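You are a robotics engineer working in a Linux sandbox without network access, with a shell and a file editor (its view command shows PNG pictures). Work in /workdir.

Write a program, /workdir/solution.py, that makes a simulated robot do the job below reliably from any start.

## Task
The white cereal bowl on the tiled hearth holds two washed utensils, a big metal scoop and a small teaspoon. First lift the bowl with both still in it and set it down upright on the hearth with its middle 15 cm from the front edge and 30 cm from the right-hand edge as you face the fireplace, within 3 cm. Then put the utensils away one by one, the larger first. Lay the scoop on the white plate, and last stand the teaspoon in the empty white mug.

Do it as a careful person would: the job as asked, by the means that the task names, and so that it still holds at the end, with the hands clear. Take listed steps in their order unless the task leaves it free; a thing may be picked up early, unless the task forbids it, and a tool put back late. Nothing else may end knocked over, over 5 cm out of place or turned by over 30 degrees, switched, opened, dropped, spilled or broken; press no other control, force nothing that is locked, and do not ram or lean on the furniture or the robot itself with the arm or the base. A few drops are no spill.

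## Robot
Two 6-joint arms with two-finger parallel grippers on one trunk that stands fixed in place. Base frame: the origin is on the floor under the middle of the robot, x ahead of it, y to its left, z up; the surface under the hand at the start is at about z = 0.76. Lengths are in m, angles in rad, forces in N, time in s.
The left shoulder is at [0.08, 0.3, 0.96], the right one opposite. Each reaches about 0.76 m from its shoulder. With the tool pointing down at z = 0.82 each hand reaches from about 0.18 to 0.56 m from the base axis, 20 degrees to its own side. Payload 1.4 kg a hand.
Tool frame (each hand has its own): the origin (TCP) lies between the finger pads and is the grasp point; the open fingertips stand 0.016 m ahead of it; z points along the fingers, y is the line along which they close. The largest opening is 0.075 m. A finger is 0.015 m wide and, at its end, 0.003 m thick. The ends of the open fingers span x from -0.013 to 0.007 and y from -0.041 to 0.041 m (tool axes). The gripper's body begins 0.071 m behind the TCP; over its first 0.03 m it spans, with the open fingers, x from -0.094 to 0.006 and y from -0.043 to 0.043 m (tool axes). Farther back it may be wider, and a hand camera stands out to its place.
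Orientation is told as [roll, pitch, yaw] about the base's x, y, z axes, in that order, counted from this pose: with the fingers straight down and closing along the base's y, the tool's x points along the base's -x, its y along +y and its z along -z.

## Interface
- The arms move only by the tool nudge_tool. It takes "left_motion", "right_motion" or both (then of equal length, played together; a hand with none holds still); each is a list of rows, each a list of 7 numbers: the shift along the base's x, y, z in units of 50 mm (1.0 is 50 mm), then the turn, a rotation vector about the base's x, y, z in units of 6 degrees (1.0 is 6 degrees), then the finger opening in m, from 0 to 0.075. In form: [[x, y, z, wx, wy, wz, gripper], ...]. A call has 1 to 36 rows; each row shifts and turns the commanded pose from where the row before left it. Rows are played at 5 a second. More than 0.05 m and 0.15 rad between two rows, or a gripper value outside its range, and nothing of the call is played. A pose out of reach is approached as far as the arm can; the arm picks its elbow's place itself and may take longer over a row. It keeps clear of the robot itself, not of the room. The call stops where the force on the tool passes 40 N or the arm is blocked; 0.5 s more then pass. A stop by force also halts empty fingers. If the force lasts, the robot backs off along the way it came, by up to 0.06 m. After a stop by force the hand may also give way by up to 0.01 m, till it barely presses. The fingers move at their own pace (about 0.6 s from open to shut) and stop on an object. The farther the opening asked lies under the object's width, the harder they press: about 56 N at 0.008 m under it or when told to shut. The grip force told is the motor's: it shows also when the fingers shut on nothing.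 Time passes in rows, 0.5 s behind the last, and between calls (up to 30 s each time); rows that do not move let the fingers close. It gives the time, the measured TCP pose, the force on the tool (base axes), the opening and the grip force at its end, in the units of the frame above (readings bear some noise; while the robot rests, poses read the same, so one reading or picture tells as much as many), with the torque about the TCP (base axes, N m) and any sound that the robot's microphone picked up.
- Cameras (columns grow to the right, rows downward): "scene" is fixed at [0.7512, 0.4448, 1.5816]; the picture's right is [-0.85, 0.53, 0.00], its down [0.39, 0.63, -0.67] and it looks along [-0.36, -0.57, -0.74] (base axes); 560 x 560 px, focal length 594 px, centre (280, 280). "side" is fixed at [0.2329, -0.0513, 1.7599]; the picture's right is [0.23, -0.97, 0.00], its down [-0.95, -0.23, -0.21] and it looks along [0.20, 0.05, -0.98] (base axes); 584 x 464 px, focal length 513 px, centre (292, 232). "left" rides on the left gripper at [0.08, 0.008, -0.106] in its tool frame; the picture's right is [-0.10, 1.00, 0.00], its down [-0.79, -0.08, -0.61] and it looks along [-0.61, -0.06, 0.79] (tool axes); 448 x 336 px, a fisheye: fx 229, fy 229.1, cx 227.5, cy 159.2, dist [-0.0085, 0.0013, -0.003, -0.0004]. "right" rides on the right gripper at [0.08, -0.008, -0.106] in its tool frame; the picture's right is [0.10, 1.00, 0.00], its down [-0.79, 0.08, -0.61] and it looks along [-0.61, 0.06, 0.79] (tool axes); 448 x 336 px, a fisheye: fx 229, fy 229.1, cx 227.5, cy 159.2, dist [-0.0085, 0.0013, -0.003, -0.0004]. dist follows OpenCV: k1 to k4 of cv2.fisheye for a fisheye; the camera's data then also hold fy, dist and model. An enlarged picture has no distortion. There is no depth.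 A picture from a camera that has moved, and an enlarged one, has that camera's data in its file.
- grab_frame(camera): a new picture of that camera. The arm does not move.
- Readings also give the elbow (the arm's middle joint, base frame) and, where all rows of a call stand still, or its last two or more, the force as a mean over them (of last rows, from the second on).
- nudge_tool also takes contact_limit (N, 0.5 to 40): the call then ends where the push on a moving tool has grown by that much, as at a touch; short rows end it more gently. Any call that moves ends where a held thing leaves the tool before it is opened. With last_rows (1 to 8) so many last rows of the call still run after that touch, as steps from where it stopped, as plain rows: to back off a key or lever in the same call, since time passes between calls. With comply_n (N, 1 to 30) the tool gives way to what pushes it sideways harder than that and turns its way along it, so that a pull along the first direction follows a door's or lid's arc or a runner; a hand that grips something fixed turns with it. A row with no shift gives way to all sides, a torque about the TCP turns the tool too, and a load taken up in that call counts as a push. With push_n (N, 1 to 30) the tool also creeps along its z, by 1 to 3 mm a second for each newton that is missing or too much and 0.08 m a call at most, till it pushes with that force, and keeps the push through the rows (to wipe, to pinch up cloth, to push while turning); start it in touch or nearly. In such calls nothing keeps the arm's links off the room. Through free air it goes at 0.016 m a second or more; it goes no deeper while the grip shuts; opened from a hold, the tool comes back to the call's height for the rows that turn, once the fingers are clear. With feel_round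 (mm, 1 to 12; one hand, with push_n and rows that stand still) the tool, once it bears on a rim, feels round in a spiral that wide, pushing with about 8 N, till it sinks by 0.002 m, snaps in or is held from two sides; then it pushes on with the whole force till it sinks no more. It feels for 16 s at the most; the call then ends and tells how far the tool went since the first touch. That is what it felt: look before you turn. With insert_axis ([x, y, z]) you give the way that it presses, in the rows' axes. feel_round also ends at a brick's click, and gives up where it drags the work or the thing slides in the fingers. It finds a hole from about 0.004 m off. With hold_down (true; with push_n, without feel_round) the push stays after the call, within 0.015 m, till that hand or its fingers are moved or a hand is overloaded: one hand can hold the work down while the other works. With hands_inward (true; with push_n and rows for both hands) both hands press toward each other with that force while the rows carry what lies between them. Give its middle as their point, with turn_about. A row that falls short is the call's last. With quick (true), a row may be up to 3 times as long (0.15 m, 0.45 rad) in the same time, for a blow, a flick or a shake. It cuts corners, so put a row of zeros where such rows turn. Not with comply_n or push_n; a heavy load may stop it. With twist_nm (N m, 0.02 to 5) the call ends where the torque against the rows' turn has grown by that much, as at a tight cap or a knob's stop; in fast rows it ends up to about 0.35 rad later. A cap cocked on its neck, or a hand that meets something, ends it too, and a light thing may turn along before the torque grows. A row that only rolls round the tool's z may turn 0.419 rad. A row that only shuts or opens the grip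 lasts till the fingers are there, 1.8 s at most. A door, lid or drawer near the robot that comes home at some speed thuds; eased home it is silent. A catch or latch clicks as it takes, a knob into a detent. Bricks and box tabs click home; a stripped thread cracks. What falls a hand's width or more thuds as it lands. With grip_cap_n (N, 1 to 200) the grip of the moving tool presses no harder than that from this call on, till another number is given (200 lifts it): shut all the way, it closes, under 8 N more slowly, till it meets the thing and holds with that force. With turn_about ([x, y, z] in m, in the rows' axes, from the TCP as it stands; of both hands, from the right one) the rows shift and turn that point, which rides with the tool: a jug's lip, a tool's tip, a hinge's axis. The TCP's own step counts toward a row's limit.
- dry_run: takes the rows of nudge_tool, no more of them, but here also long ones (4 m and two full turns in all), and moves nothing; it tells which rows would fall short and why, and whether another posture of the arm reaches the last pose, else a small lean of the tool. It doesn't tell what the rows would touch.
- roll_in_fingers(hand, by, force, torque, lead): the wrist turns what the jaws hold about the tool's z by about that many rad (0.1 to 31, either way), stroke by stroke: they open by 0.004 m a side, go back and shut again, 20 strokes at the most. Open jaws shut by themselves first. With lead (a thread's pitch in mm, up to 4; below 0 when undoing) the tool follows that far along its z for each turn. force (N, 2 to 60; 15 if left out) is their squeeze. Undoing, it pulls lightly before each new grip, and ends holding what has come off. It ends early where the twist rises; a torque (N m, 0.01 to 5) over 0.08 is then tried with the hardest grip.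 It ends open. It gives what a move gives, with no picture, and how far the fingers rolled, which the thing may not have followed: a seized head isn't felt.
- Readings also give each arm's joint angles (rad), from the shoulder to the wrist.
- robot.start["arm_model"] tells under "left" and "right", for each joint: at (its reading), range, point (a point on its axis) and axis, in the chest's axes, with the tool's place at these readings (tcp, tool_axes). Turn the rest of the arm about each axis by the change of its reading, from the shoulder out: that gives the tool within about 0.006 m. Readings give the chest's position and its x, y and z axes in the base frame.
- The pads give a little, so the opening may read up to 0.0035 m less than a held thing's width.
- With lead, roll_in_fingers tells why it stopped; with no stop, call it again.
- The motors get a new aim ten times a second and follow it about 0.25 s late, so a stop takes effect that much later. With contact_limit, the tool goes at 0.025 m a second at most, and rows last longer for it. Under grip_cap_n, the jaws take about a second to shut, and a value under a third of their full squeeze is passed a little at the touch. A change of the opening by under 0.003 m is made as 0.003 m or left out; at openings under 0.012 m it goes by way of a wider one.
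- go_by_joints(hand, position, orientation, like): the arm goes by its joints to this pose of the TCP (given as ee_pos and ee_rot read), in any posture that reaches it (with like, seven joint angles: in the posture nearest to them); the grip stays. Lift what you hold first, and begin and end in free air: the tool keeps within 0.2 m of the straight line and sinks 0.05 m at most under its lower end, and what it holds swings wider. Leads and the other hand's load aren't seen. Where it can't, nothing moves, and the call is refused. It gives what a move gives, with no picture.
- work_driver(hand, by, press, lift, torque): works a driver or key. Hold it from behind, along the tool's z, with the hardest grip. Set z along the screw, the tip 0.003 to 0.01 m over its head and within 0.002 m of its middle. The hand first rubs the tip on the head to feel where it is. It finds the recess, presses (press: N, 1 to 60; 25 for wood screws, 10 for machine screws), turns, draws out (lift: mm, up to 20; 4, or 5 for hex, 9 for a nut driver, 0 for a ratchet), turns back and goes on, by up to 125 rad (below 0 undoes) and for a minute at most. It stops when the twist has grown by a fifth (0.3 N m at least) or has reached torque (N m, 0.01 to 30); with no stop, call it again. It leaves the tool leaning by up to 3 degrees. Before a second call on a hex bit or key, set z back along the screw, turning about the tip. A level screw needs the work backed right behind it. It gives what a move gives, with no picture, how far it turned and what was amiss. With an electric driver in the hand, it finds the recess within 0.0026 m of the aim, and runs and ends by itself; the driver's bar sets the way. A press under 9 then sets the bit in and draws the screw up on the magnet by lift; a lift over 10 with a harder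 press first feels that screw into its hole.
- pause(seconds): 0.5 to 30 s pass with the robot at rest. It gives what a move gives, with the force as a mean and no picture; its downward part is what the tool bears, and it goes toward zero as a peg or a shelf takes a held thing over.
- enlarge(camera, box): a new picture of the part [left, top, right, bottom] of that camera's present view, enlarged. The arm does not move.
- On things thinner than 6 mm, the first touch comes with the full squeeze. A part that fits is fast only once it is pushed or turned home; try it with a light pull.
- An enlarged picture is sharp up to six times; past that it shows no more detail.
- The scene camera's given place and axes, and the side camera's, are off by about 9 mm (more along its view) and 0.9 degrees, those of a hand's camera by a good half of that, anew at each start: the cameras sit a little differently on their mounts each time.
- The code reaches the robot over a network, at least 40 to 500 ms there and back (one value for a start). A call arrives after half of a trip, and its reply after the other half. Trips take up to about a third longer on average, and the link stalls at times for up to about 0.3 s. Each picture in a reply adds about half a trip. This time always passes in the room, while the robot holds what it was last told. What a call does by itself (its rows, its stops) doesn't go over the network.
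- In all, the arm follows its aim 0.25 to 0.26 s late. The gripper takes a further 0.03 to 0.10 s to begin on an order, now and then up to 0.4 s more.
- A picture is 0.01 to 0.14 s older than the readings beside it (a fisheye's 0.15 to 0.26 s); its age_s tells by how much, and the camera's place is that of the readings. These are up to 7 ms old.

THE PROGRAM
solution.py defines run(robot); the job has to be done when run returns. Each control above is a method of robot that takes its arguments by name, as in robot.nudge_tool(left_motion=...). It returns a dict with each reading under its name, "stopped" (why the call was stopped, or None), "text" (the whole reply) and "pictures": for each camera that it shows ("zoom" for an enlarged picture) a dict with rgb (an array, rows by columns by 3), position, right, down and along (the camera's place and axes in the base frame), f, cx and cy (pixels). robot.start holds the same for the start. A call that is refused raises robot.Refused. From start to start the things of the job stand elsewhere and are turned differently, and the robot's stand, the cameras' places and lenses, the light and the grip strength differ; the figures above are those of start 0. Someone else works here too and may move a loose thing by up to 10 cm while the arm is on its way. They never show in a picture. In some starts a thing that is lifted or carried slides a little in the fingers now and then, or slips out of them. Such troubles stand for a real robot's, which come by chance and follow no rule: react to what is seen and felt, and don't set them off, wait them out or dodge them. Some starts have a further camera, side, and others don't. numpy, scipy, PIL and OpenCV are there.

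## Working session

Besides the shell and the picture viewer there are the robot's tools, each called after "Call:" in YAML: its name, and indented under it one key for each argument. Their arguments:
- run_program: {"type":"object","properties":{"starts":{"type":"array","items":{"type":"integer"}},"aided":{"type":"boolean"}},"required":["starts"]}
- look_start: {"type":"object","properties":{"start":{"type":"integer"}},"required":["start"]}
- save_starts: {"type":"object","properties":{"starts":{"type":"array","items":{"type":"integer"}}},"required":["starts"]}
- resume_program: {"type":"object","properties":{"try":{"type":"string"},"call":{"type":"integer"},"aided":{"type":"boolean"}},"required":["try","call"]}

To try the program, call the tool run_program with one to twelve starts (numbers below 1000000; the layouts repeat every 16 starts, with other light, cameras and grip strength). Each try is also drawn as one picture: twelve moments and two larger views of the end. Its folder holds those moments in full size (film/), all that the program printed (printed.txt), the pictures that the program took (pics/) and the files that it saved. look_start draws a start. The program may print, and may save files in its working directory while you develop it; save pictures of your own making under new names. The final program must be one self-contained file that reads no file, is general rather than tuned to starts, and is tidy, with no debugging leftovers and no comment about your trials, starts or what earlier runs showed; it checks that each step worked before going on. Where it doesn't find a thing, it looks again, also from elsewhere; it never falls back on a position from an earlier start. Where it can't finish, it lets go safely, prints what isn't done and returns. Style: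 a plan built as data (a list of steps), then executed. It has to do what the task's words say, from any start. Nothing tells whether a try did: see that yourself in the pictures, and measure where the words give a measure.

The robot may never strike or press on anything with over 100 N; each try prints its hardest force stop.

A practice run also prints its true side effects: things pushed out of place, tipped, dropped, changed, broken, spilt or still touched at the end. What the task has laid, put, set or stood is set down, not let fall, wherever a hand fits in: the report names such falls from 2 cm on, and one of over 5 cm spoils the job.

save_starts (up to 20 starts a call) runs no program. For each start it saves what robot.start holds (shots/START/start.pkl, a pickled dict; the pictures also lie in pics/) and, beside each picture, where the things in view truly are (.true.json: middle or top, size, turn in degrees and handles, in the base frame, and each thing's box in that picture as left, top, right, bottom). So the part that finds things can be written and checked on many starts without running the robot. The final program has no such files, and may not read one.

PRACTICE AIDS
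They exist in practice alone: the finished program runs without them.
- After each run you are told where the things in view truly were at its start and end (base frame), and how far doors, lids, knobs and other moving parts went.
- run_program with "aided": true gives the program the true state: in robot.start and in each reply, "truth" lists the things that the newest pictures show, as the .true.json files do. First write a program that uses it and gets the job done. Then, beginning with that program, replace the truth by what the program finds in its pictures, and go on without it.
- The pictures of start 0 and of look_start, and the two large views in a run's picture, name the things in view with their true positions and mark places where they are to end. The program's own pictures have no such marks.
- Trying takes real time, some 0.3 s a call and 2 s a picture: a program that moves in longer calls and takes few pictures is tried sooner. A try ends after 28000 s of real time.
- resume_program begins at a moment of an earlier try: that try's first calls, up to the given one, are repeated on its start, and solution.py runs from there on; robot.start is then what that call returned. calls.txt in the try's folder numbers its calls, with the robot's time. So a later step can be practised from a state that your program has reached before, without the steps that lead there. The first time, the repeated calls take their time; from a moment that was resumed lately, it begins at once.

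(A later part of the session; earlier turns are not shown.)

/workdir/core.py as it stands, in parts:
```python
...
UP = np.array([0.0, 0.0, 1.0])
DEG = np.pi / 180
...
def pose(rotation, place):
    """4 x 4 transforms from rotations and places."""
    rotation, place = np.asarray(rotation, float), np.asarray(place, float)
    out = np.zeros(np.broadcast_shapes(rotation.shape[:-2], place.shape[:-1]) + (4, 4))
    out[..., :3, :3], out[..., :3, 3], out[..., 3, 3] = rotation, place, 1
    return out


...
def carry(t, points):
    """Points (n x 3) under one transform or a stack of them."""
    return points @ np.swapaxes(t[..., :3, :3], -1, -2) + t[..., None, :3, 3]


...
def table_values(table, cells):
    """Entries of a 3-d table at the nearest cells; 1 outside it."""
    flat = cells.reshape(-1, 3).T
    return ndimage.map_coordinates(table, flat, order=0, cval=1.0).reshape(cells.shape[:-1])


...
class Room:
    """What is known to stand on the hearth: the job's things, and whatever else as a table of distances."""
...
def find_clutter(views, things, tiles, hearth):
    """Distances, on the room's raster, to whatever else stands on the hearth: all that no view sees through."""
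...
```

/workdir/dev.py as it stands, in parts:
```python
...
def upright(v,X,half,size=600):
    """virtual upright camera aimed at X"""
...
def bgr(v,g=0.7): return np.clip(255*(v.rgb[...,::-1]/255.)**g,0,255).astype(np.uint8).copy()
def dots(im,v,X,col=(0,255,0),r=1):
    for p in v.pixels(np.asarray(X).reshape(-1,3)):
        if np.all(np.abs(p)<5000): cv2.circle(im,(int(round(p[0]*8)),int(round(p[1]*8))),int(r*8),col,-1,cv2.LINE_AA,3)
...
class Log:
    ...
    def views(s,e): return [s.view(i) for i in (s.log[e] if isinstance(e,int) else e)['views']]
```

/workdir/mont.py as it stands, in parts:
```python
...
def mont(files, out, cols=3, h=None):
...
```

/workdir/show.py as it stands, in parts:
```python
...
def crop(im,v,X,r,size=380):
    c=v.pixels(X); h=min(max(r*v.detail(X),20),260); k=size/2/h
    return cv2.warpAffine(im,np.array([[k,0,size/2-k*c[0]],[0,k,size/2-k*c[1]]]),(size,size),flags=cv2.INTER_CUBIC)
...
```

Call:
run_program:
  starts: [1,3,4,6,7,9,10,17]
  aided: true

```text
start 1: the program ran to its end; ended at 300 s after 133 calls; force stops 0; side effects: salt tipped; salt was pushed out of place; picture: runs/014_start1/film.png
truly, at the start (base frame, m): cereal bowl middle [0.66, 0.088, 0.794], turned -90.0 degrees; hearth front strip top [0.445, 0.4, 0.76], turned -90.0 degrees; popcorn scoop middle [0.683, 0.085, 0.841], turned -79.0 degrees; side plate middle [0.448, 0.282, 0.77], turned 81.0 degrees; teaspoon middle [0.66, 0.087, 0.824], turned -90.0 degrees; mug middle [0.399, 0.035, 0.807], turned 134.0 degrees; tumbler middle [0.66, -0.3, 0.806], turned -90.0 degrees; salt shaker middle [0.64, -0.052, 0.804], turned -90.0 degrees; popcorn bowl middle [0.765, 0.537, 0.825], turned -90.0 degrees
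truly, at the end (base frame, m): cereal bowl middle [0.451, -0.245, 0.794], turned -152.0 degrees; hearth front strip top [0.445, 0.4, 0.76], turned -90.0 degrees; popcorn scoop middle [0.429, 0.265, 0.79], turned -136.0 degrees; side plate middle [0.448, 0.282, 0.77], turned 81.0 degrees; teaspoon middle [0.413, 0.044, 0.831], turned -94.0 degrees; mug middle [0.399, 0.035, 0.807], turned 134.0 degrees
truly, parts that move: orange can ring pull turns from 0 (shut) to 100 (open) degrees: -0 at the start, -0 to -0 on the way, -0 at the end; recorder record button slides from 0 (shut) to 2 (open) mm: -0 at the start, -0 to -0 on the way, -0 at the end
All done.

start 3: the program ran to its end; ended at 660 s after 286 calls; force stops 1, the hardest at 40 N; side effects: none; picture: runs/014_start3/film.png
truly, at the start (base frame, m): cereal bowl middle [0.744, 0.362, 0.794], turned -45.0 degrees; hearth front strip top [0.173, 0.385, 0.76], turned -45.0 degrees; popcorn scoop middle [0.765, 0.378, 0.841], turned -31.0 degrees; side plate middle [0.518, 0.419, 0.77], turned -45.0 degrees; teaspoon middle [0.745, 0.361, 0.824], turned -45.0 degrees; mug middle [0.491, 0.135, 0.807], turned -167.0 degrees; orange can ring pull middle [0.589, 0.633, 0.888], turned to -0.0 degrees (shut 0.0, open 100.0); orange drink can middle [0.586, 0.631, 0.825], turned -63.0 degrees; popcorn bowl middle [0.303, 0.709, 0.825], turned -45.0 degrees; salt shaker middle [0.829, 0.249, 0.804], turned -45.0 degrees
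truly, at the end (base frame, m): cereal bowl middle [0.634, -0.072, 0.794], turned 3.0 degrees; hearth front strip top [0.173, 0.385, 0.76], turned -45.0 degrees; popcorn scoop middle [0.493, 0.45, 0.788], turned 117.0 degrees; side plate middle [0.518, 0.419, 0.77], turned -45.0 degrees; teaspoon middle [0.523, 0.149, 0.829], turned -150.0 degrees; mug middle [0.491, 0.135, 0.807], turned -167.0 degrees; popcorn bowl middle [0.303, 0.709, 0.825], turned -45.0 degrees; orange can ring pull middle [0.589, 0.633, 0.888], turned to -0.0 degrees (shut 0.0, open 100.0); orange drink can middle [0.586, 0.631, 0.825], turned -63.0 degrees; cassette slot flap middle [0.619, 0.795, 0.959], turned to -0.0 degrees (shut 0.0, open 90.0)
truly, parts that move: orange can ring pull turns from 0 (shut) to 100 (open) degrees: -0 at the start, -0 to -0 on the way, -0 at the end; sound switch slides from 0 (shut) to 7 (open) mm: 0 at the start, 0 to 0 on the way, 0 at the end; repeat switch slides from 0 (shut) to 7 (open) mm: 0 at the start, 0 to 0 on the way, 0 at the end; key lock switch slides from 0 (shut) to 7 (open) mm: 0 at the start, 0 to 0 on the way, 0 at the end; cassette slot flap turns from 0 (shut) to 90 (open) degrees: -0 at the start, -0 to -0 on the way, -0 at the end; television power button slides from 0 (shut) to 3 (open) mm: -0 at the start, -0 to -0 on the way, -0 at the end; recorder pause button slides from 0 (shut) to 2 (open) mm: -0 at the start, -0 to -0 on the way, -0 at the end; recorder stop button slides from 0 (shut) to 2 (open) mm: -0 at the start, -0 to -0 on the way, -0 at the end
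Trouble: the bowl can't be put down as it is held.
Trouble: the fingers don't get to the scoop.
Trouble: the fingers don't get to the scoop.
Trouble: the fingers don't get to the scoop.
Trouble: the teaspoon doesn't get down.
All done.

start 4: the program ran to its end; ended at 521 s after 204 calls; force stops 0; side effects: none; picture: runs/014_start4/film.png
truly, at the start (base frame, m): cereal bowl middle [0.71, 0.137, 0.794], turned -90.0 degrees; hearth front strip top [0.495, 0.45, 0.76], turned -90.0 degrees; popcorn scoop middle [0.735, 0.133, 0.841], turned -77.0 degrees; side plate middle [0.533, 0.449, 0.77], turned -124.0 degrees; teaspoon middle [0.71, 0.136, 0.824], turned -90.0 degrees; mug middle [0.469, 0.233, 0.807], turned 94.0 degrees; tumbler middle [0.71, -0.25, 0.806], turned -90.0 degrees; salt shaker middle [0.69, -0.003, 0.804], turned -90.0 degrees
truly, at the end (base frame, m): cereal bowl middle [0.502, -0.194, 0.794], turned 118.0 degrees; hearth front strip top [0.495, 0.45, 0.76], turned -90.0 degrees; popcorn scoop middle [0.561, 0.441, 0.79], turned -30.0 degrees; side plate middle [0.533, 0.449, 0.77], turned -124.0 degrees; teaspoon middle [0.467, 0.214, 0.837], turned 10.0 degrees; mug middle [0.469, 0.233, 0.807], turned 94.0 degrees
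truly, parts that move: orange can ring pull turns from 0 (shut) to 100 (open) degrees: -0 at the start, -0 to -0 on the way, -0 at the end; recorder record button slides from 0 (shut) to 2 (open) mm: -0 at the start, -0 to -0 on the way, -0 at the end; recorder fast forward button slides from 0 (shut) to 2 (open) mm: -0 at the start, -0 to -0 on the way, -0 at the end; recorder play button slides from 0 (shut) to 2 (open) mm: -0 at the start, -0 to -0 on the way, -0 at the end; recorder rewind button slides from 0 (shut) to 2 (open) mm: -0 at the start, -0 to -0 on the way, -0 at the end
Trouble: the teaspoon is out of the fingers.
All done.

start 6: the program ran to its end; ended at 714 s after 314 calls; force stops 0; side effects: none; picture: runs/014_start6/film.png
truly, at the start (base frame, m): cereal bowl middle [0.71, -0.03, 0.794], turned -90.0 degrees; hearth front strip top [0.495, 0.35, 0.76], turned -90.0 degrees; popcorn scoop middle [0.734, -0.033, 0.841], turned -78.0 degrees; side plate middle [0.556, 0.211, 0.77], turned 151.0 degrees; teaspoon middle [0.71, -0.031, 0.824], turned -90.0 degrees; mug middle [0.451, -0.147, 0.807], turned 177.0 degrees; tumbler middle [0.71, -0.35, 0.806], turned -90.0 degrees; salt shaker middle [0.69, -0.17, 0.804], turned -90.0 degrees
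truly, at the end (base frame, m): cereal bowl middle [0.637, -0.032, 0.794], turned -27.0 degrees; hearth front strip top [0.495, 0.35, 0.76], turned -90.0 degrees; popcorn scoop middle [0.659, -0.004, 0.84], turned -5.0 degrees; side plate middle [0.556, 0.211, 0.77], turned 151.0 degrees; teaspoon middle [0.644, -0.035, 0.816], turned -27.0 degrees; mug middle [0.451, -0.147, 0.807], turned 177.0 degrees
truly, parts that move: orange can ring pull turns from 0 (shut) to 100 (open) degrees: -0 at the start, -0 to -0 on the way, -0 at the end
Trouble: the bowl doesn't get to its place.
Trouble: the fingers don't get to the bowl.
Trouble: the fingers don't get to the bowl.
Trouble: the fingers don't get to the bowl.
Trouble: the fingers don't get to the bowl.
Trouble: the fingers don't get to the bowl.
Trouble: the fingers don't get to the bowl.
Trouble: the fingers don't get to the bowl.
Trouble: the fingers don't get to the bowl.
Trouble: the fingers don't get to the bowl.
Trouble: the fingers don't get to the bowl.
Trouble: the fingers don't get to the bowl.
Not done: set the bowl down at its place; lay the scoop on the plate; stand the teaspoon in the mug.

start 7: the program ran to its end; ended at 333 s after 137 calls; force stops 0; side effects: none; picture: runs/014_start7/film.png
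truly, at the start (base frame, m): cereal bowl middle [0.66, -0.082, 0.794], turned -90.0 degrees; hearth front strip top [0.445, 0.4, 0.76], turned -90.0 degrees; popcorn scoop middle [0.685, -0.085, 0.841], turned -77.0 degrees; side plate middle [0.419, 0.161, 0.77], turned 47.0 degrees; teaspoon middle [0.66, -0.083, 0.824], turned -90.0 degrees; mug middle [0.489, -0.095, 0.807], turned 97.0 degrees; salt shaker middle [0.64, -0.222, 0.804], turned -90.0 degrees; tumbler middle [0.66, -0.3, 0.806], turned -90.0 degrees; popcorn bowl middle [0.765, 0.537, 0.825], turned -90.0 degrees
truly, at the end (base frame, m): cereal bowl middle [0.451, -0.251, 0.794], turned -60.0 degrees; hearth front strip top [0.445, 0.4, 0.76], turned -90.0 degrees; popcorn scoop middle [0.443, 0.149, 0.79], turned -42.0 degrees; side plate middle [0.419, 0.161, 0.77], turned 46.0 degrees; teaspoon middle [0.508, -0.131, 0.832], turned 128.0 degrees; mug middle [0.489, -0.095, 0.807], turned 97.0 degrees
truly, parts that move: orange can ring pull turns from 0 (shut) to 100 (open) degrees: -0 at the start, -0 to -0 on the way, -0 at the end
All done.

start 9: the program ran to its end; ended at 332 s after 134 calls; force stops 0; side effects: salt tipped; salt was pushed out of place; picture: runs/014_start9/film.png
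truly, at the start (base frame, m): cereal bowl middle [0.718, -0.07, 0.794], turned -90.0 degrees; hearth front strip top [0.395, 0.35, 0.76], turned -90.0 degrees; popcorn scoop middle [0.743, -0.074, 0.841], turned -77.0 degrees; side plate middle [0.524, 0.219, 0.77], turned -9.0 degrees; teaspoon middle [0.718, -0.071, 0.824], turned -90.0 degrees; mug middle [0.401, -0.011, 0.807], turned -65.0 degrees; tumbler middle [0.61, -0.35, 0.806], turned -90.0 degrees; salt shaker middle [0.698, -0.21, 0.804], turned -90.0 degrees; popcorn bowl middle [0.715, 0.487, 0.825], turned -90.0 degrees
truly, at the end (base frame, m): cereal bowl middle [0.403, -0.303, 0.794], turned -146.0 degrees; hearth front strip top [0.395, 0.35, 0.76], turned -90.0 degrees; popcorn scoop middle [0.536, 0.193, 0.788], turned -68.0 degrees; side plate middle [0.524, 0.219, 0.77], turned -8.0 degrees; teaspoon middle [0.394, 0.027, 0.831], turned -92.0 degrees; mug middle [0.401, -0.011, 0.807], turned -65.0 degrees; tumbler middle [0.61, -0.35, 0.806], turned -90.0 degrees
truly, parts that move: cassette slot flap turns from 0 (shut) to 90 (open) degrees: -0 at the start, -0 to -0 on the way, -0 at the end; selector sixth input button slides from 0 (shut) to 3 (open) mm: -0 at the start, -0 to -0 on the way, -0 at the end; selector fifth input button slides from 0 (shut) to 3 (open) mm: -0 at the start, -0 to -0 on the way, -0 at the end; orange can ring pull turns from 0 (shut) to 100 (open) degrees: -0 at the start, -0 to -0 on the way, -0 at the end; sound switch slides from 0 (shut) to 7 (open) mm: 0 at the start, 0 to 0 on the way, 0 at the end; recorder stop button slides from 0 (shut) to 2 (open) mm: -0 at the start, -0 to -0 on the way, -0 at the end; recorder fast forward button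 slides from 0 (shut) to 2 (open) mm: -0 at the start, -0 to -0 on the way, -0 at the end; recorder play button slides from 0 (shut) to 2 (open) mm: -0 at the start, -0 to -0 on the way, -0 at the end
All done.

start 10: the program ran to its end; ended at 336 s after 135 calls; force stops 0; side effects: none; picture: runs/014_start10/film.png
truly, at the start (base frame, m): cereal bowl middle [0.687, 0.447, 0.794], turned -45.0 degrees; hearth front strip top [0.103, 0.456, 0.76], turned -45.0 degrees; popcorn scoop middle [0.708, 0.462, 0.841], turned -32.0 degrees; side plate middle [0.461, 0.503, 0.77], turned -45.0 degrees; teaspoon middle [0.688, 0.446, 0.824], turned -45.0 degrees; mug middle [0.45, 0.199, 0.807], turned -143.0 degrees; popcorn bowl middle [0.232, 0.779, 0.825], turned -45.0 degrees; orange can ring pull middle [0.518, 0.704, 0.888], turned to -0.0 degrees (shut 0.0, open 100.0); orange drink can middle [0.515, 0.702, 0.825], turned -63.0 degrees
truly, at the end (base frame, m): cereal bowl middle [0.568, 0.004, 0.794], turned -122.0 degrees; hearth front strip top [0.103, 0.456, 0.76], turned -45.0 degrees; popcorn scoop middle [0.486, 0.493, 0.79], turned -30.0 degrees; side plate middle [0.461, 0.503, 0.77], turned -45.0 degrees; teaspoon middle [0.442, 0.206, 0.831], turned 16.0 degrees; mug middle [0.451, 0.199, 0.807], turned -142.0 degrees; popcorn bowl middle [0.232, 0.779, 0.825], turned -45.0 degrees; orange can ring pull middle [0.518, 0.704, 0.888], turned to -0.0 degrees (shut 0.0, open 100.0); orange drink can middle [0.515, 0.702, 0.825], turned -63.0 degrees; cassette slot flap middle [0.548, 0.866, 0.959], turned to -0.0 degrees (shut 0.0, open 90.0); recorder eject button middle [0.476, 0.907, 0.873], slid to -0.0 (shut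 0.0, open 0.002); tracking knob middle [0.432, 0.953, 0.933], turned to -0.0 degrees (shut -90.0, open 90.0)
truly, parts that move: orange can ring pull turns from 0 (shut) to 100 (open) degrees: -0 at the start, -0 to -0 on the way, -0 at the end; cassette slot flap turns from 0 (shut) to 90 (open) degrees: -0 at the start, -0 to -0 on the way, -0 at the end; recorder eject button slides from 0 (shut) to 2 (open) mm: -0 at the start, -0 to -0 on the way, -0 at the end; selector sixth input button slides from 0 (shut) to 3 (open) mm: -0 at the start, -0 to -0 on the way, -0 at the end; tracking knob turns from -90 (shut) to 90 (open) degrees: -0 at the start, -0 to -0 on the way, -0 at the end; selector fifth input button slides from 0 (shut) to 3 (open) mm: -0 at the start, -0 to -0 on the way, -0 at the end; key lock switch slides from 0 (shut) to 7 (open) mm: 0 at the start, 0 to 0 on the way, 0 at the end; repeat switch slides from 0 (shut) to 7 (open) mm: 0 at the start, 0 to 0 on the way, 0 at the end
All done.

start 17: the program ran to its end; ended at 2175 s after 535 calls; force stops 0; side effects: none; picture: runs/014_start17/film.png
truly, at the start (base frame, m): cereal bowl middle [0.66, 0.088, 0.794], turned -90.0 degrees; hearth front strip top [0.445, 0.4, 0.76], turned -90.0 degrees; popcorn scoop middle [0.683, 0.085, 0.841], turned -79.0 degrees; side plate middle [0.448, 0.282, 0.77], turned 81.0 degrees; teaspoon middle [0.66, 0.087, 0.824], turned -90.0 degrees; mug middle [0.399, 0.035, 0.807], turned 134.0 degrees; tumbler middle [0.66, -0.3, 0.806], turned -90.0 degrees; salt shaker middle [0.64, -0.052, 0.804], turned -90.0 degrees; popcorn bowl middle [0.765, 0.537, 0.825], turned -90.0 degrees
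truly, at the end (base frame, m): cereal bowl middle [0.453, -0.247, 0.794], turned -146.0 degrees; hearth front strip top [0.445, 0.4, 0.76], turned -90.0 degrees; popcorn scoop middle [0.427, 0.266, 0.79], turned -136.0 degrees; side plate middle [0.448, 0.282, 0.77], turned 81.0 degrees; teaspoon middle [0.411, -0.02, 0.824], turned -91.0 degrees; mug middle [0.396, 0.051, 0.807], turned 140.0 degrees
truly, parts that move: orange can ring pull turns from 0 (shut) to 100 (open) degrees: -0 at the start, -0 to -0 on the way, -0 at the end; recorder record button slides from 0 (shut) to 2 (open) mm: -0 at the start, -0 to -0 on the way, -0 at the end
Trouble: the teaspoon is not to be seen.
Trouble: the teaspoon is not to be seen.
Trouble: the teaspoon is not to be seen.
Trouble: the teaspoon is not to be seen.
Trouble: the teaspoon is not to be seen.
Trouble: the teaspoon is not to be seen.
Trouble: the teaspoon is not to be seen.
Trouble: neither hand can take the teaspoon.
Trouble: neither hand can take the teaspoon.
Not done: stand the teaspoon in the mug.
```

```bash
cd /workdir; tail -qn1 runs/014*/log.txt; for s in 1 9; do echo == $s; grep -v "find_standing\|hand view" runs/014_start$s/log.txt | cut -c1-170 | sed -n '9,52p'; done
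cat > t_salt.py <<'EOF'
from dev import *; import sys
for run in sys.argv[1:]:
    L=Log(run); last=None
    for i,v in L.raw.items():
        t=v['truth'].get('salt shaker')
        if t and (last is None or np.abs(np.subtract(t['centre'],last)).max()>0.002): last=t['centre']; print(run,'view',i,'call',v['n'],t['centre'],t['size'])
EOF
python t_salt.py 014_start1/ 014_start9
```

```text
[133 t=297] END pics 69 cpu 115.531472736 MB 271
[135 t=331] END pics 69 cpu 119.649692464 MB 281
[535 t=2174] END pics 349 cpu 1310.366328771 MB 448
[286 t=657] END pics 146 cpu 232.391220266 MB 363
[204 t=515] END pics 107 cpu 141.071497584 MB 299
[314 t=712] END pics 148 cpu 272.653186088 MB 372
[137 t=328] END pics 69 cpu 110.080367567 MB 287
[134 t=326] END pics 69 cpu 109.939196773 MB 276
== 1
[13 t=29]  route right [ 0.56 -0.1   1.05] cost0.00 top1.050 
[15 t=36]  > park right
[15 t=36]   route right [ 0.28 -0.55  0.98] cost0.00 top1.063 
[20 t=42]  #14 find_lying scoop v[8, 9] sc0.59 seen1.48 ag0.71 (0.698 0.070 0.839 hd-78 dip2 up0.99) ERR(-1 1 -2) yaw0 8s
[20 t=42]  #15 hearth (0.315 -0.546 0.760 hd0 dip-0 up1.00) [3.508 1.75 ] [-0.002  0.001  0.     0.     0.     0.   ]
[20 t=42] > take_stock
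[24 t=42]  #21 find_lying scoop v[12, 13] sc0.59 seen1.48 ag0.71 (0.697 0.070 0.839 hd-79 dip2 up0.99) ERR(-1 1 -2) yaw-0 
[24 t=42]  #22 find_lying spoon v[12, 13] sc0.27 seen0.56 ag0.76 (0.672 0.091 0.827 hd-93 dip-1 up-1.00) ERR(1 -2 3) yaw-4 5s
[24 t=42] > run_errand bowl
[24 t=42]  > choose bowl
[24 t=42]   route left [ 0.458 -0.176  0.845] cost0.08 top0.845 
[24 t=42]  < choose Way(left cost3.29 grasp[-0.061  0.031  0.055] place(0.462 -0.244 0.760 hd-59 dip-0 up1.00)) 7s
[24 t=42]  > take bowl Way(left cost3.29 grasp[-0.061  0.031  0.055] place(0.462 -0.244 0.760 hd-59 dip-0 up1.00))
[24 t=42]   route left [0.592 0.109 0.87 ] cost0.00 top0.979 
[30 t=101]   reach miss [-0.203 -0.211 -1.981 -0.262  0.225 -0.006] F [-5.1  3.1  1.6]
[34 t=108]   reach miss [-0.778  0.15  -2.539  0.002  0.239 -0.253] F [ 0.1 -0.1  1. ]
[35 t=111]   fingers 0.0 w0.0120
[36 t=114]   play 12 tool [0.608 0.126 0.814] F [ 2.5 -2.2 -4.9] w0.0120
[37 t=116]   play 6 tool [0.607 0.126 0.815] F [-3.   2.1 -5.6] w0.0120
[38 t=118]   play 8 tool [0.603 0.127 0.834] F [-1.2  1.4 -8.4] w0.0120
[38 t=118]  < take Way(left cost3.29 grasp[-0.061  0.031  0.055] place(0.462 -0.244 0.760 hd-59 dip-0 up1.00)) 1s
[38 t=118]  > bring bowl left [ 0.458 -0.176  0.815]
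[38 t=118]   > check_load left bowl
[41 t=118]    #37 find_held bowl v[18, 19, 17] sc0.30 seen0.56 ag0.85 (0.664 0.090 0.781 hd1 dip0 up1.00) ERR(-3 -1 0) 
[43 t=118]   route left [ 0.462 -0.174  0.841] cost0.09 top0.841 
[44 t=129]   play 30 tool [ 0.466 -0.176  0.843] F [ 1.8 -0.4 -5.2] w0.0120
[44 t=129]   > check_load left bowl
[47 t=129]    #43 find_held bowl v[23, 24, 22] sc0.28 seen0.63 ag0.72 (0.470 -0.246 0.791 hd-58 dip-2 up1.00) ERR(-2 -2 0) 
[49 t=129]   > set_down bowl left [ 0.461 -0.173  0.814]
[50 t=135]    play 5 tool [ 0.461 -0.174  0.842] F [-0.2  1.3 -4.6] w0.0120
[50 t=135]    reach miss [ 0.377 -1.166  3.052 -0.326 -0.374 -0.165] F [-0.2  1.3 -4.6]
[51 t=136]    play 5 tool [ 0.463 -0.176  0.838] F [-4.6  7.3 -3.8] w0.0120
[52 t=138]    play 7 tool [ 0.463 -0.176  0.819] F [-0.4  0.4 -2.6] w0.0120
[53 t=140]    play 5 tool [ 0.463 -0.174  0.816] F [ 0.6 -0.4 -2.4] w0.0120
[53 t=140]    reach miss [ 1.91  -1.469  0.084 -0.427 -0.345 -0.004] F [ 0.6 -0.4 -2.4]
[54 t=143]    play 11 tool [ 0.46  -0.171  0.811] F [-2.4  3.3 -1.4] w0.0118
[54 t=143]    > let_go bowl left
[55 t=145]     fingers 0.04 w0.0398
[56 t=147]  > park left
[56 t=147]   route left [0.28 0.55 0.98] cost0.00 top0.980 
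[57 t=153] > take_stock
[61 t=153]  #62 find_lying scoop v[29, 30] sc0.47 seen1.36 ag0.62 (0.453 -0.282 0.838 hd-141 dip1 up1.00) ERR(1 -2 -3) yaw1 6s
[61 t=153]  #63 find_lying spoon v[29, 30] sc0.24 seen0.48 ag0.73 (0.459 -0.244 0.820 hd-152 dip-6 up1.00) ERR(-4 -1 -4) yaw1 5s
[61 t=153] > run_errand scoop
== 9
[13 t=33]  route right [ 0.56 -0.1   1.05] cost0.00 top1.050 
[15 t=41]  > park right
[15 t=41]   route right [ 0.28 -0.55  0.98] cost0.00 top1.060 
[20 t=46]  #14 find_lying scoop v[8, 9] sc0.69 seen1.53 ag0.74 (0.747 -0.100 0.841 hd-77 dip2 up0.99) ERR(-1 1 -0) yaw0 7s
[20 t=46]  #15 hearth (0.249 -0.606 0.760 hd0 dip-0 up1.00) [3.817 1.559] [-0.001 -0.001  0.     0.     0.     0.   ]
[20 t=46] > take_stock
[24 t=46]  #21 find_lying scoop v[12, 13] sc0.69 seen1.53 ag0.73 (0.747 -0.100 0.840 hd-77 dip2 up0.99) ERR(-1 1 -1) yaw0 
[24 t=46]  #22 find_lying spoon v[12, 13] sc0.31 seen0.52 ag0.87 (0.719 -0.078 0.818 hd-94 dip-9 up0.99) ERR(1 -2 -6) yaw-4 5s
[24 t=46] > run_errand bowl
[24 t=46]  > choose bowl
[24 t=46]   route right [ 0.378 -0.241  0.844] cost0.07 top0.844 
[24 t=46]  < choose Way(right cost4.93 grasp[-0.061  0.031  0.054] place(0.399 -0.306 0.760 hd-45 dip-0 up1.00)) 7s
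[24 t=46]  > take bowl Way(right cost4.93 grasp[-0.061  0.031  0.054] place(0.399 -0.306 0.760 hd-45 dip-0 up1.00))
[24 t=46]   route right [ 0.635 -0.061  0.868] cost0.00 top0.979 
[30 t=113]   reach miss [-1.954 -1.344 -0.419 -0.101  0.416 -0.322] F [-7.1 -1.9  0.8]
[34 t=120]   reach miss [ 0.838  0.305 -0.406  0.055 -0.199  0.034] F [3.8 1.1 0.2]
[35 t=124]   fingers 0.0 w0.0126
[36 t=128]   play 15 tool [ 0.658 -0.043  0.814] F [ 2.1  0.7 -4.7] w0.0126
[37 t=130]   play 6 tool [ 0.659 -0.044  0.814] F [-10.6  -4.1  -4.4] w0.0126
[38 t=132]   play 8 tool [ 0.652 -0.044  0.84 ] F [ 6.9  2.4 -6.1] w0.0126
[38 t=132]  < take Way(right cost4.93 grasp[-0.061  0.031  0.054] place(0.399 -0.306 0.760 hd-45 dip-0 up1.00)) 1s
[38 t=132]  > bring bowl right [ 0.378 -0.241  0.814]
[38 t=132]   > check_load right bowl
[41 t=132]    #37 find_held bowl v[18, 19, 17] sc0.26 seen0.70 ag0.63 (0.708 -0.081 0.788 hd-0 dip-1 up1.00) ERR(-2 -1 2) 
[43 t=132]   route right [ 0.38  -0.238  0.842] cost0.07 top0.842 
[44 t=145]   play 29 tool [ 0.381 -0.235  0.839] F [ 2.7  3.  -6.4] w0.0126
[44 t=145]   > check_load right bowl
[47 t=145]    #43 find_held bowl v[23, 24, 22] sc0.26 seen0.65 ag0.68 (0.405 -0.301 0.794 hd-42 dip1 up1.00) ERR(-3 -1 1) 
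[49 t=145]   > set_down bowl right [ 0.383 -0.238  0.812]
[50 t=154]    play 6 tool [ 0.384 -0.239  0.842] F [-0.3 -0.4 -1. ] w0.0123
[51 t=156]    play 4 tool [ 0.382 -0.24   0.837] F [-1.2 -1.4 -1.8] w0.0123
[51 t=156]    reach miss [-1.049 -2.121 -0.65   0.096  0.12  -0.268] F [-1.2 -1.4 -1.8]
[52 t=158]    play 4 tool [ 0.385 -0.239  0.834] F [ 0.2 -0.5 -1.4] w0.0123
[53 t=160]    play 7 tool [ 0.384 -0.238  0.814] F [ 1.2 -1.9 -0.2] w0.0123
[53 t=160]    reach miss [ 0.768 -0.527  0.214  0.029  0.238 -0.156] F [ 1.2 -1.9 -0.2]
[54 t=162]    play 8 tool [ 0.383 -0.238  0.812] F [ 0.7 -0.6  1. ] w0.0123
[54 t=162]    > let_go bowl right
[55 t=164]     fingers 0.04 w0.0405
[56 t=167]  > park right
[56 t=167]   route right [ 0.28 -0.55  0.98] cost0.20 top0.986 
[57 t=171] > take_stock
[61 t=171]  #63 find_lying scoop v[29, 30] sc0.60 seen1.47 ag0.70 (0.425 -0.358 0.839 hd-96 dip1 up1.00) ERR(-0 1 -1) yaw-0 6s
[61 t=171]  #64 find_lying spoon v[29, 30] sc0.32 seen0.57 ag0.81 (0.400 -0.311 0.820 hd-148 dip-5 up0.99) ERR(-1 -3 -5) yaw-1 
[61 t=171] > run_errand scoopTraceback (most recent call last):
  File "/workdir/t_salt.py", line 3, in <module>
    L=Log(run); last=None
  File "/workdir/dev.py", line 75, in __init__
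    s.dir=sorted(glob.glob(f'/workdir/runs/{name}*'))[0]; d=pickle.load(open(s.dir+'/log.pkl','rb')); s.log=d['log']; s.raw=d['views']; s.cache={}
                                                                        ~~~~^^^^^^^^^^^^^^^^^^^^^^^
NotADirectoryError: [Errno 20] Not a directory: '/workdir/runs/014_start1/calls.txt/log.pkl'
```

View /workdir/runs/014_start1/film.png

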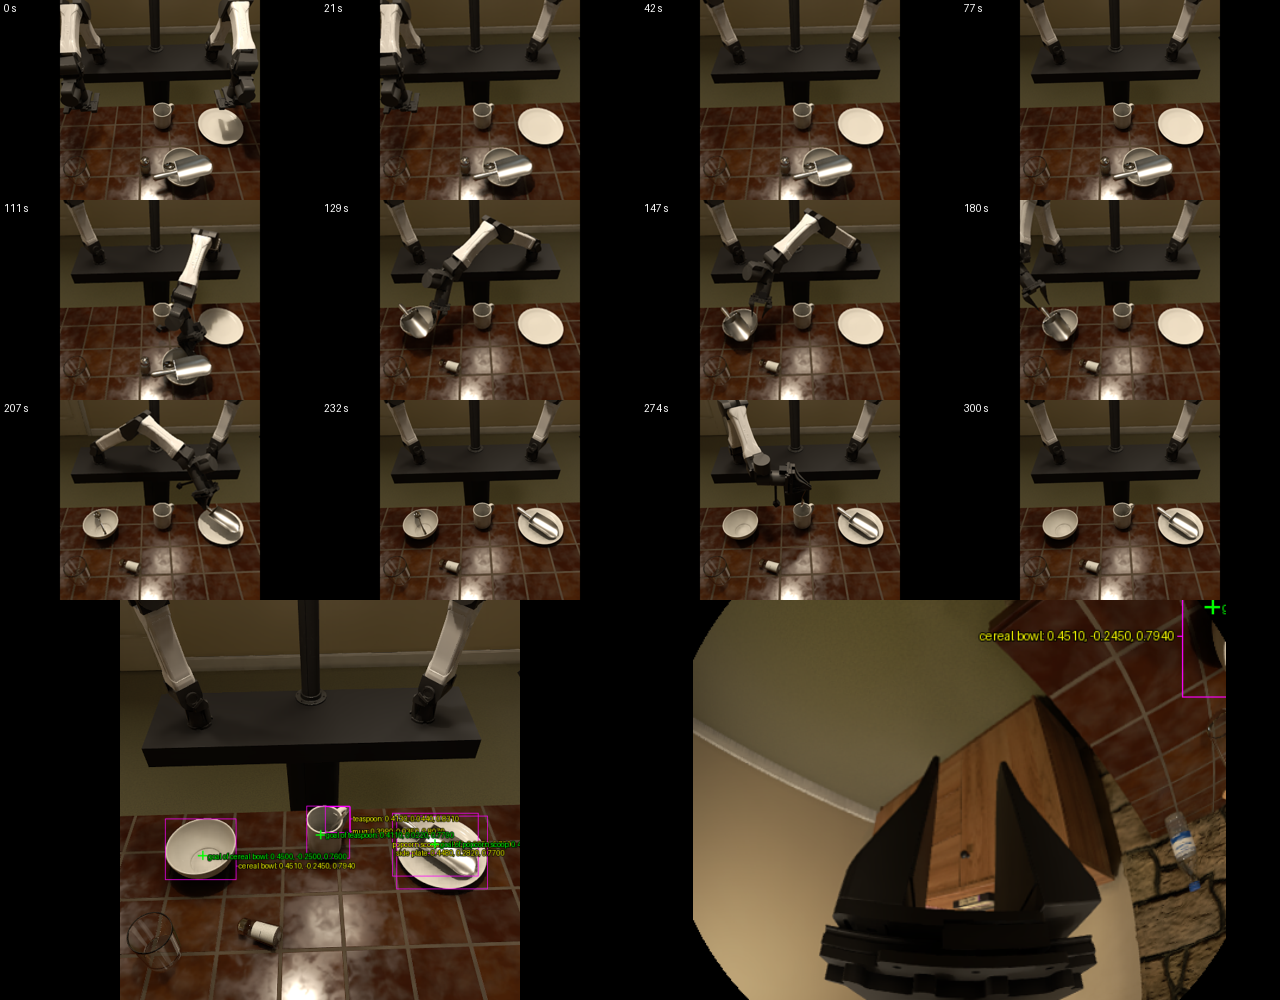

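```bash
cd /workdir && sed -i "s|s.dir=sorted(glob.glob(f'/workdir/runs/{name}\*'))\[0\]|s.dir=f'/workdir/runs/{name}'|" dev.py && python t_salt.py 014_start1 014_start9; cat > t_clut.py <<'EOF'
from dev import *; from core import *; import sys,time; from mont import mont
ims=[]
for run in sys.argv[2:]:
    L=Log(run); e=[e for e in L.log if e['tag']=='hearth'][-1]; vs=[v for v in L.views(e) if v.camera!='side' or sys.argv[1]=='1']
    t=time.time(); C=find_clutter(vs,e['things'],e['tiles'],e['hearth'])
    H=(C<0).sum(2); im=cv2.applyColorMap(np.uint8(np.clip(H*16,0,255)),cv2.COLORMAP_JET); im[H==0]=0
    im=cv2.resize(im,None,fx=3,fy=3,interpolation=cv2.INTER_NEAREST)
    px=lambda p:(int((p[1]-Room.LOW[1])*300+1),int(p[0]*300+1))
    for n,t in e['truth'].items():
        if 'centre' in t and t['centre'][2]<0.9 and t['centre'][2]>0.76:
            c=carry(e['W'],np.array([t['centre']]))[0]; cv2.circle(im,px(c),int(min(t['size'][:2])*150),(255,255,255),1)
            if n=='salt shaker': print(run,'salt gap at heights',table_values(C,(c+np.array([-.03,0,.02,.04])[:,None]*UP-Room.LOW)/Room.CELL).round(3))
    if 'glass' in e['things']: cv2.drawMarker(im,px(e['things']['glass'][:3,3]),(0,255,0),0,8)
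    im=im[::-1,::-1].copy(); cv2.putText(im,run,(3,14),0,0.45,(0,255,255),1); ims.append(im)
mont(ims,'v/a.png',3)
EOF
python t_clut.py 1 013_start0 014_start{1,3,4,6,7,9,10,17}
```

```text
014_start1 view 0 call 3 [0.64, -0.052, 0.804] [0.042, 0.042, 0.088]
014_start1 view 22 call 45 [0.628, -0.116, 0.778] [0.042, 0.042, 0.088]
014_start9 view 0 call 3 [0.698, -0.21, 0.804] [0.042, 0.042, 0.088]
014_start9 view 22 call 45 [0.647, -0.245, 0.779] [0.042, 0.042, 0.088]
013_start0 salt gap at heights [0.336 0.336 0.336 0.336]Traceback (most recent call last):
  File "/workdir/t_clut.py", line 11, in <module>
    c=carry(e['W'],np.array([t['centre']]))[0]; cv2.circle(im,px(c),int(min(t['size'][:2])*150),(255,255,255),1)
                                                                            ~^^^^^^^^
KeyError: 'size'
```

View /workdir/v/a.png

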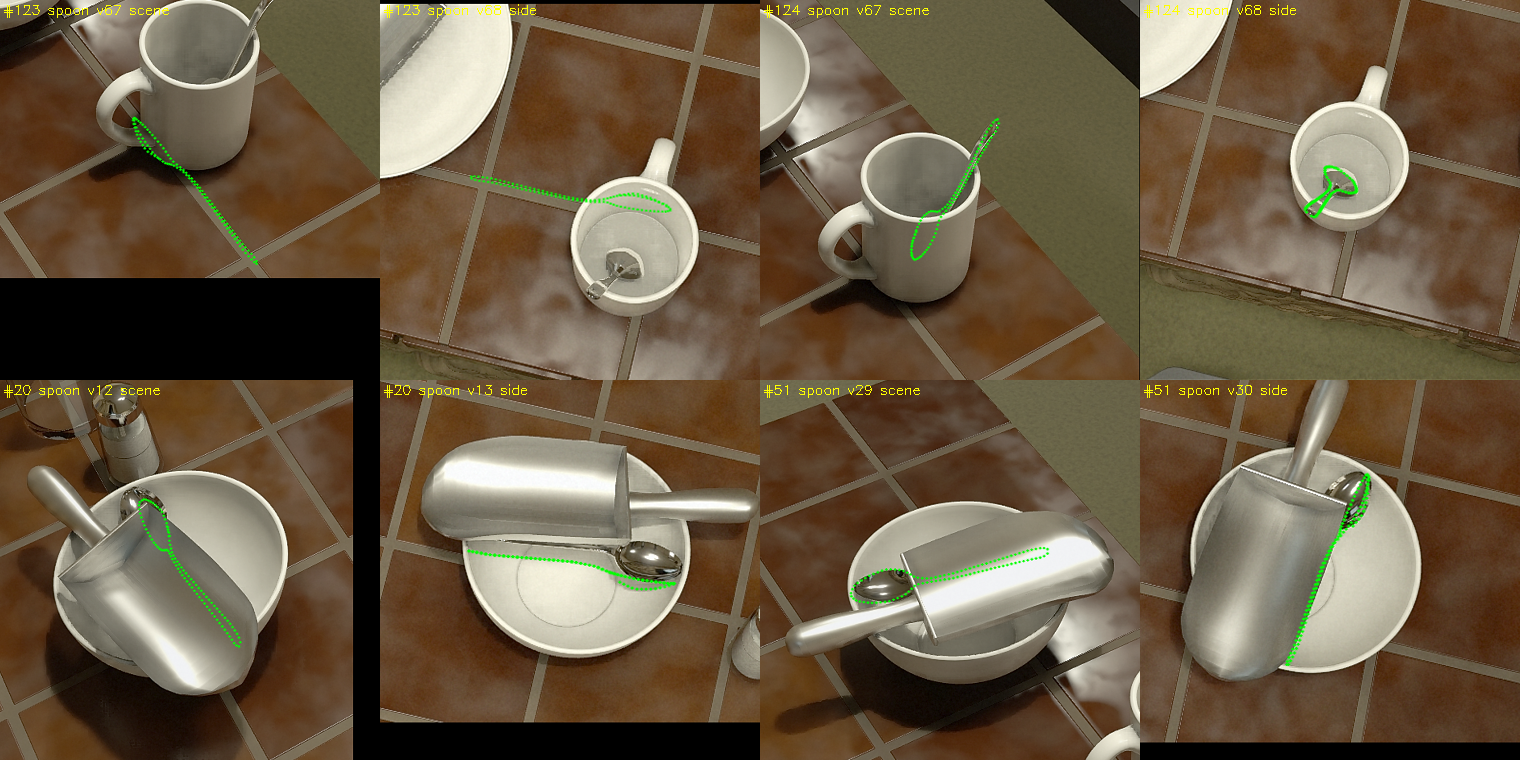

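```bash
cd /workdir && sed -i "s/if 'centre' in t and t/if 'centre' in t and 'size' in t and t/" t_clut.py && python t_clut.py 1 013_start0 014_start{1,3,4,6,7,9,10,17} && cp v/a.png v/b.png && cat > t_sv.py <<'EOF'
from dev import *; from core import *; import sys; from mont import mont; from show import crop
ims=[]
for run in sys.argv[1:]:
    L=Log(run); e=[e for e in L.log if e['tag']=='hearth'][-1]
    t=e['truth'].get('salt shaker')
    if not t: continue
    c=carry(e['W'],np.array([t['centre']]))[0]
    for v in L.views(e):
        im=bgr(v); im[v.hidden>0.5]//=2; ims.append(crop(im,v,c,0.08,190))
mont(ims,'v/a.png',8)
EOF
python t_sv.py 013_start0 014_start{1,3,4,6,9}
```

```text
013_start0 salt gap at heights [0.336 0.336 0.336 0.336]
014_start1 salt gap at heights [0.356 0.356 0.356 0.356]
014_start3 salt gap at heights [-0.006 -0.006  0.008  0.026]
014_start4 salt gap at heights [-0.006 -0.006  0.008  0.026]
014_start6 salt gap at heights [0.39 0.39 0.39 0.39]
014_start7 salt gap at heights [0.321 0.321 0.321 0.322]
014_start9 salt gap at heights [-0.006 -0.006  0.004  0.016]
014_start10 salt gap at heights [-0.006 -0.006  0.004  0.024]
014_start17 salt gap at heights [0.004 0.004 0.016 0.035]
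```

View /workdir/v/b.png

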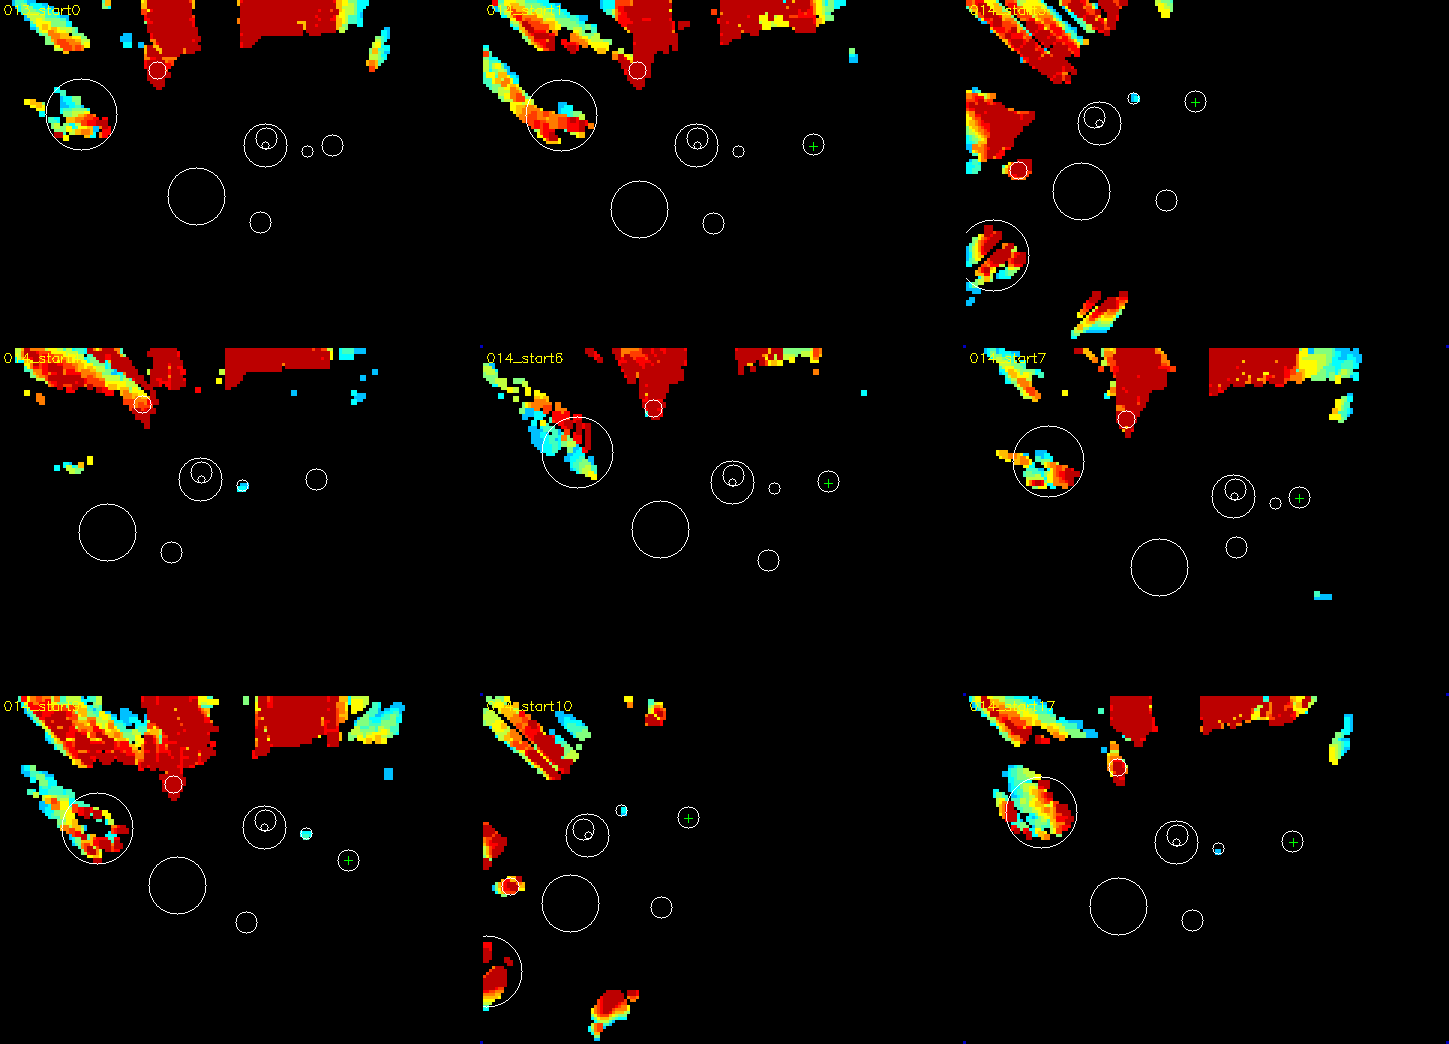

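View /workdir/v/a.png

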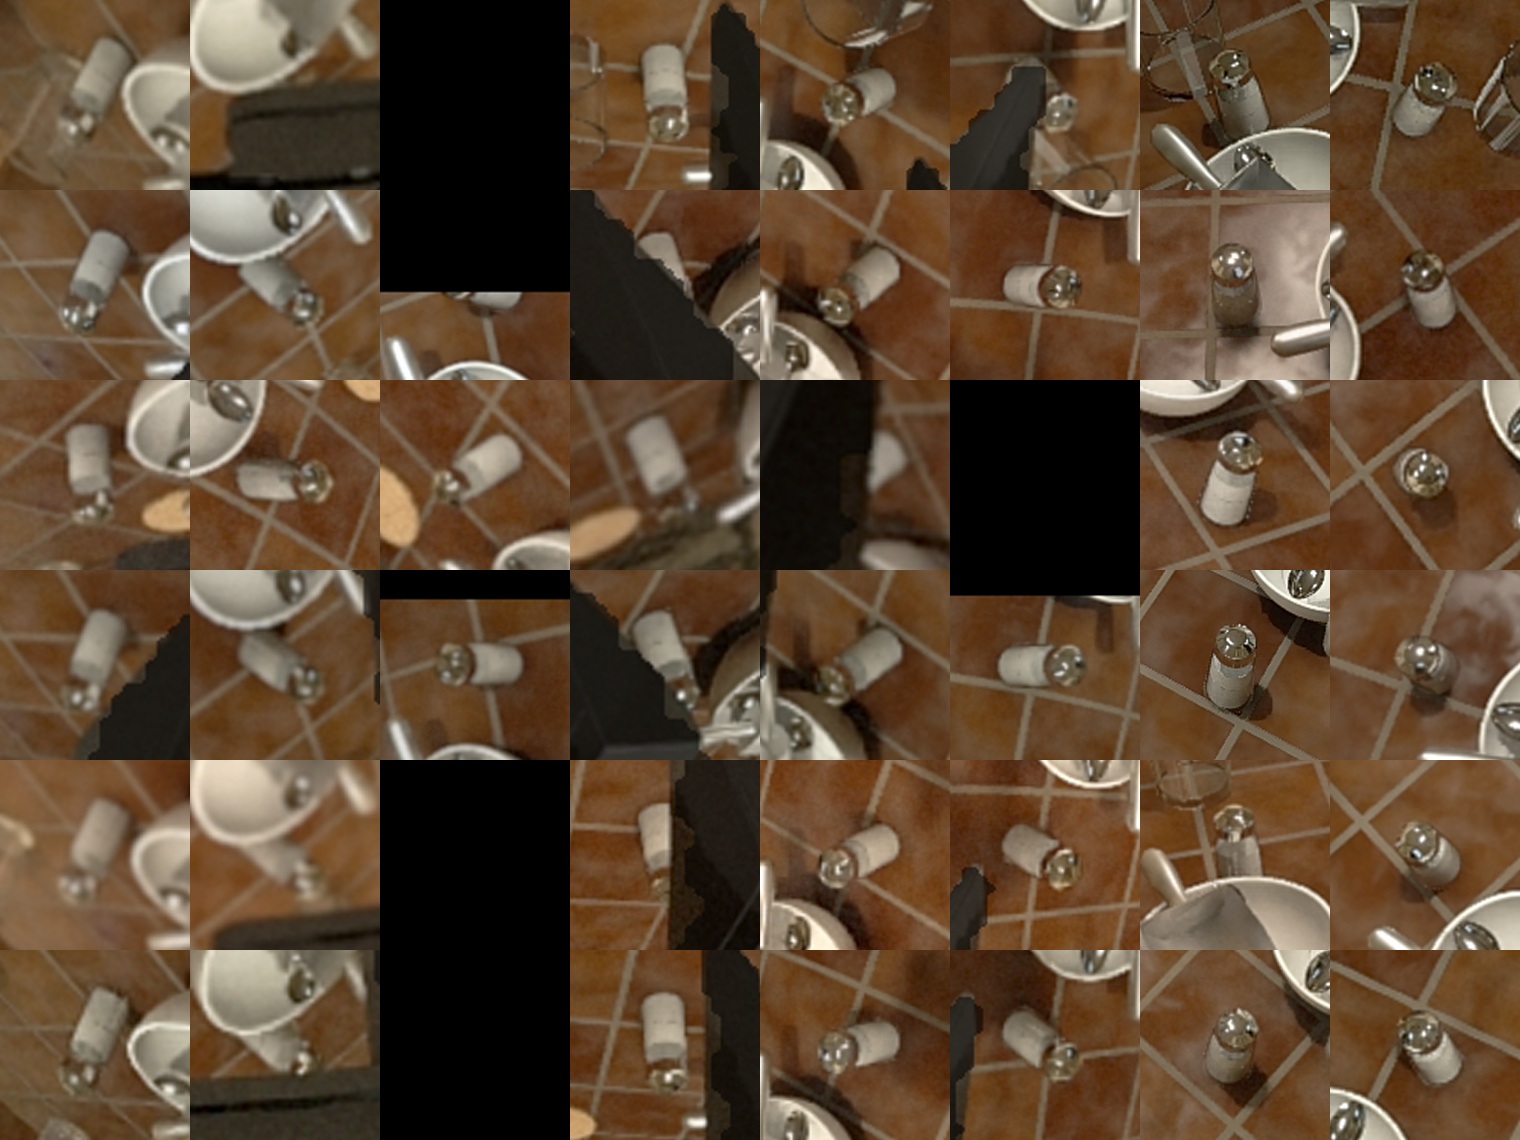

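```bash
cd /workdir && cat > t_x.py <<'EOF'
from dev import *; from core import *; from mont import mont
ims=[]
for run in ['013_start0','014_start3','014_start4','014_start9','014_start10','014_start7']:
    L=Log(run); e=[e for e in L.log if e['tag']=='find_lying'][0]; t=e['truth']['salt shaker']
    c=carry(e['W'],np.array([t['centre']]))[0]+[-0.0025,-0.001,0]
    for v in L.views(e)[:1]:
        w=upright(v,c,0.06,500); im=bgr(w)
        side=w.pose[:3,0]
        for z in np.arange(0,0.091,0.01):
            dots(im,w,np.r_[c[:2],0.76+z]+np.array([-0.02,-0.01,0,0.01,0.02])[:,None]*side,(0,255,0) if round(z*100)%5 else (0,0,255),1.3)
        cv2.putText(im,'elev %.0f'%(np.arcsin(-w.pose[2,2])/DEG),(3,14),0,0.45,(0,255,255),1); ims.append(im)
mont(ims,'v/a.png',3)
EOF
python t_x.py
```

```text
(no output)
```

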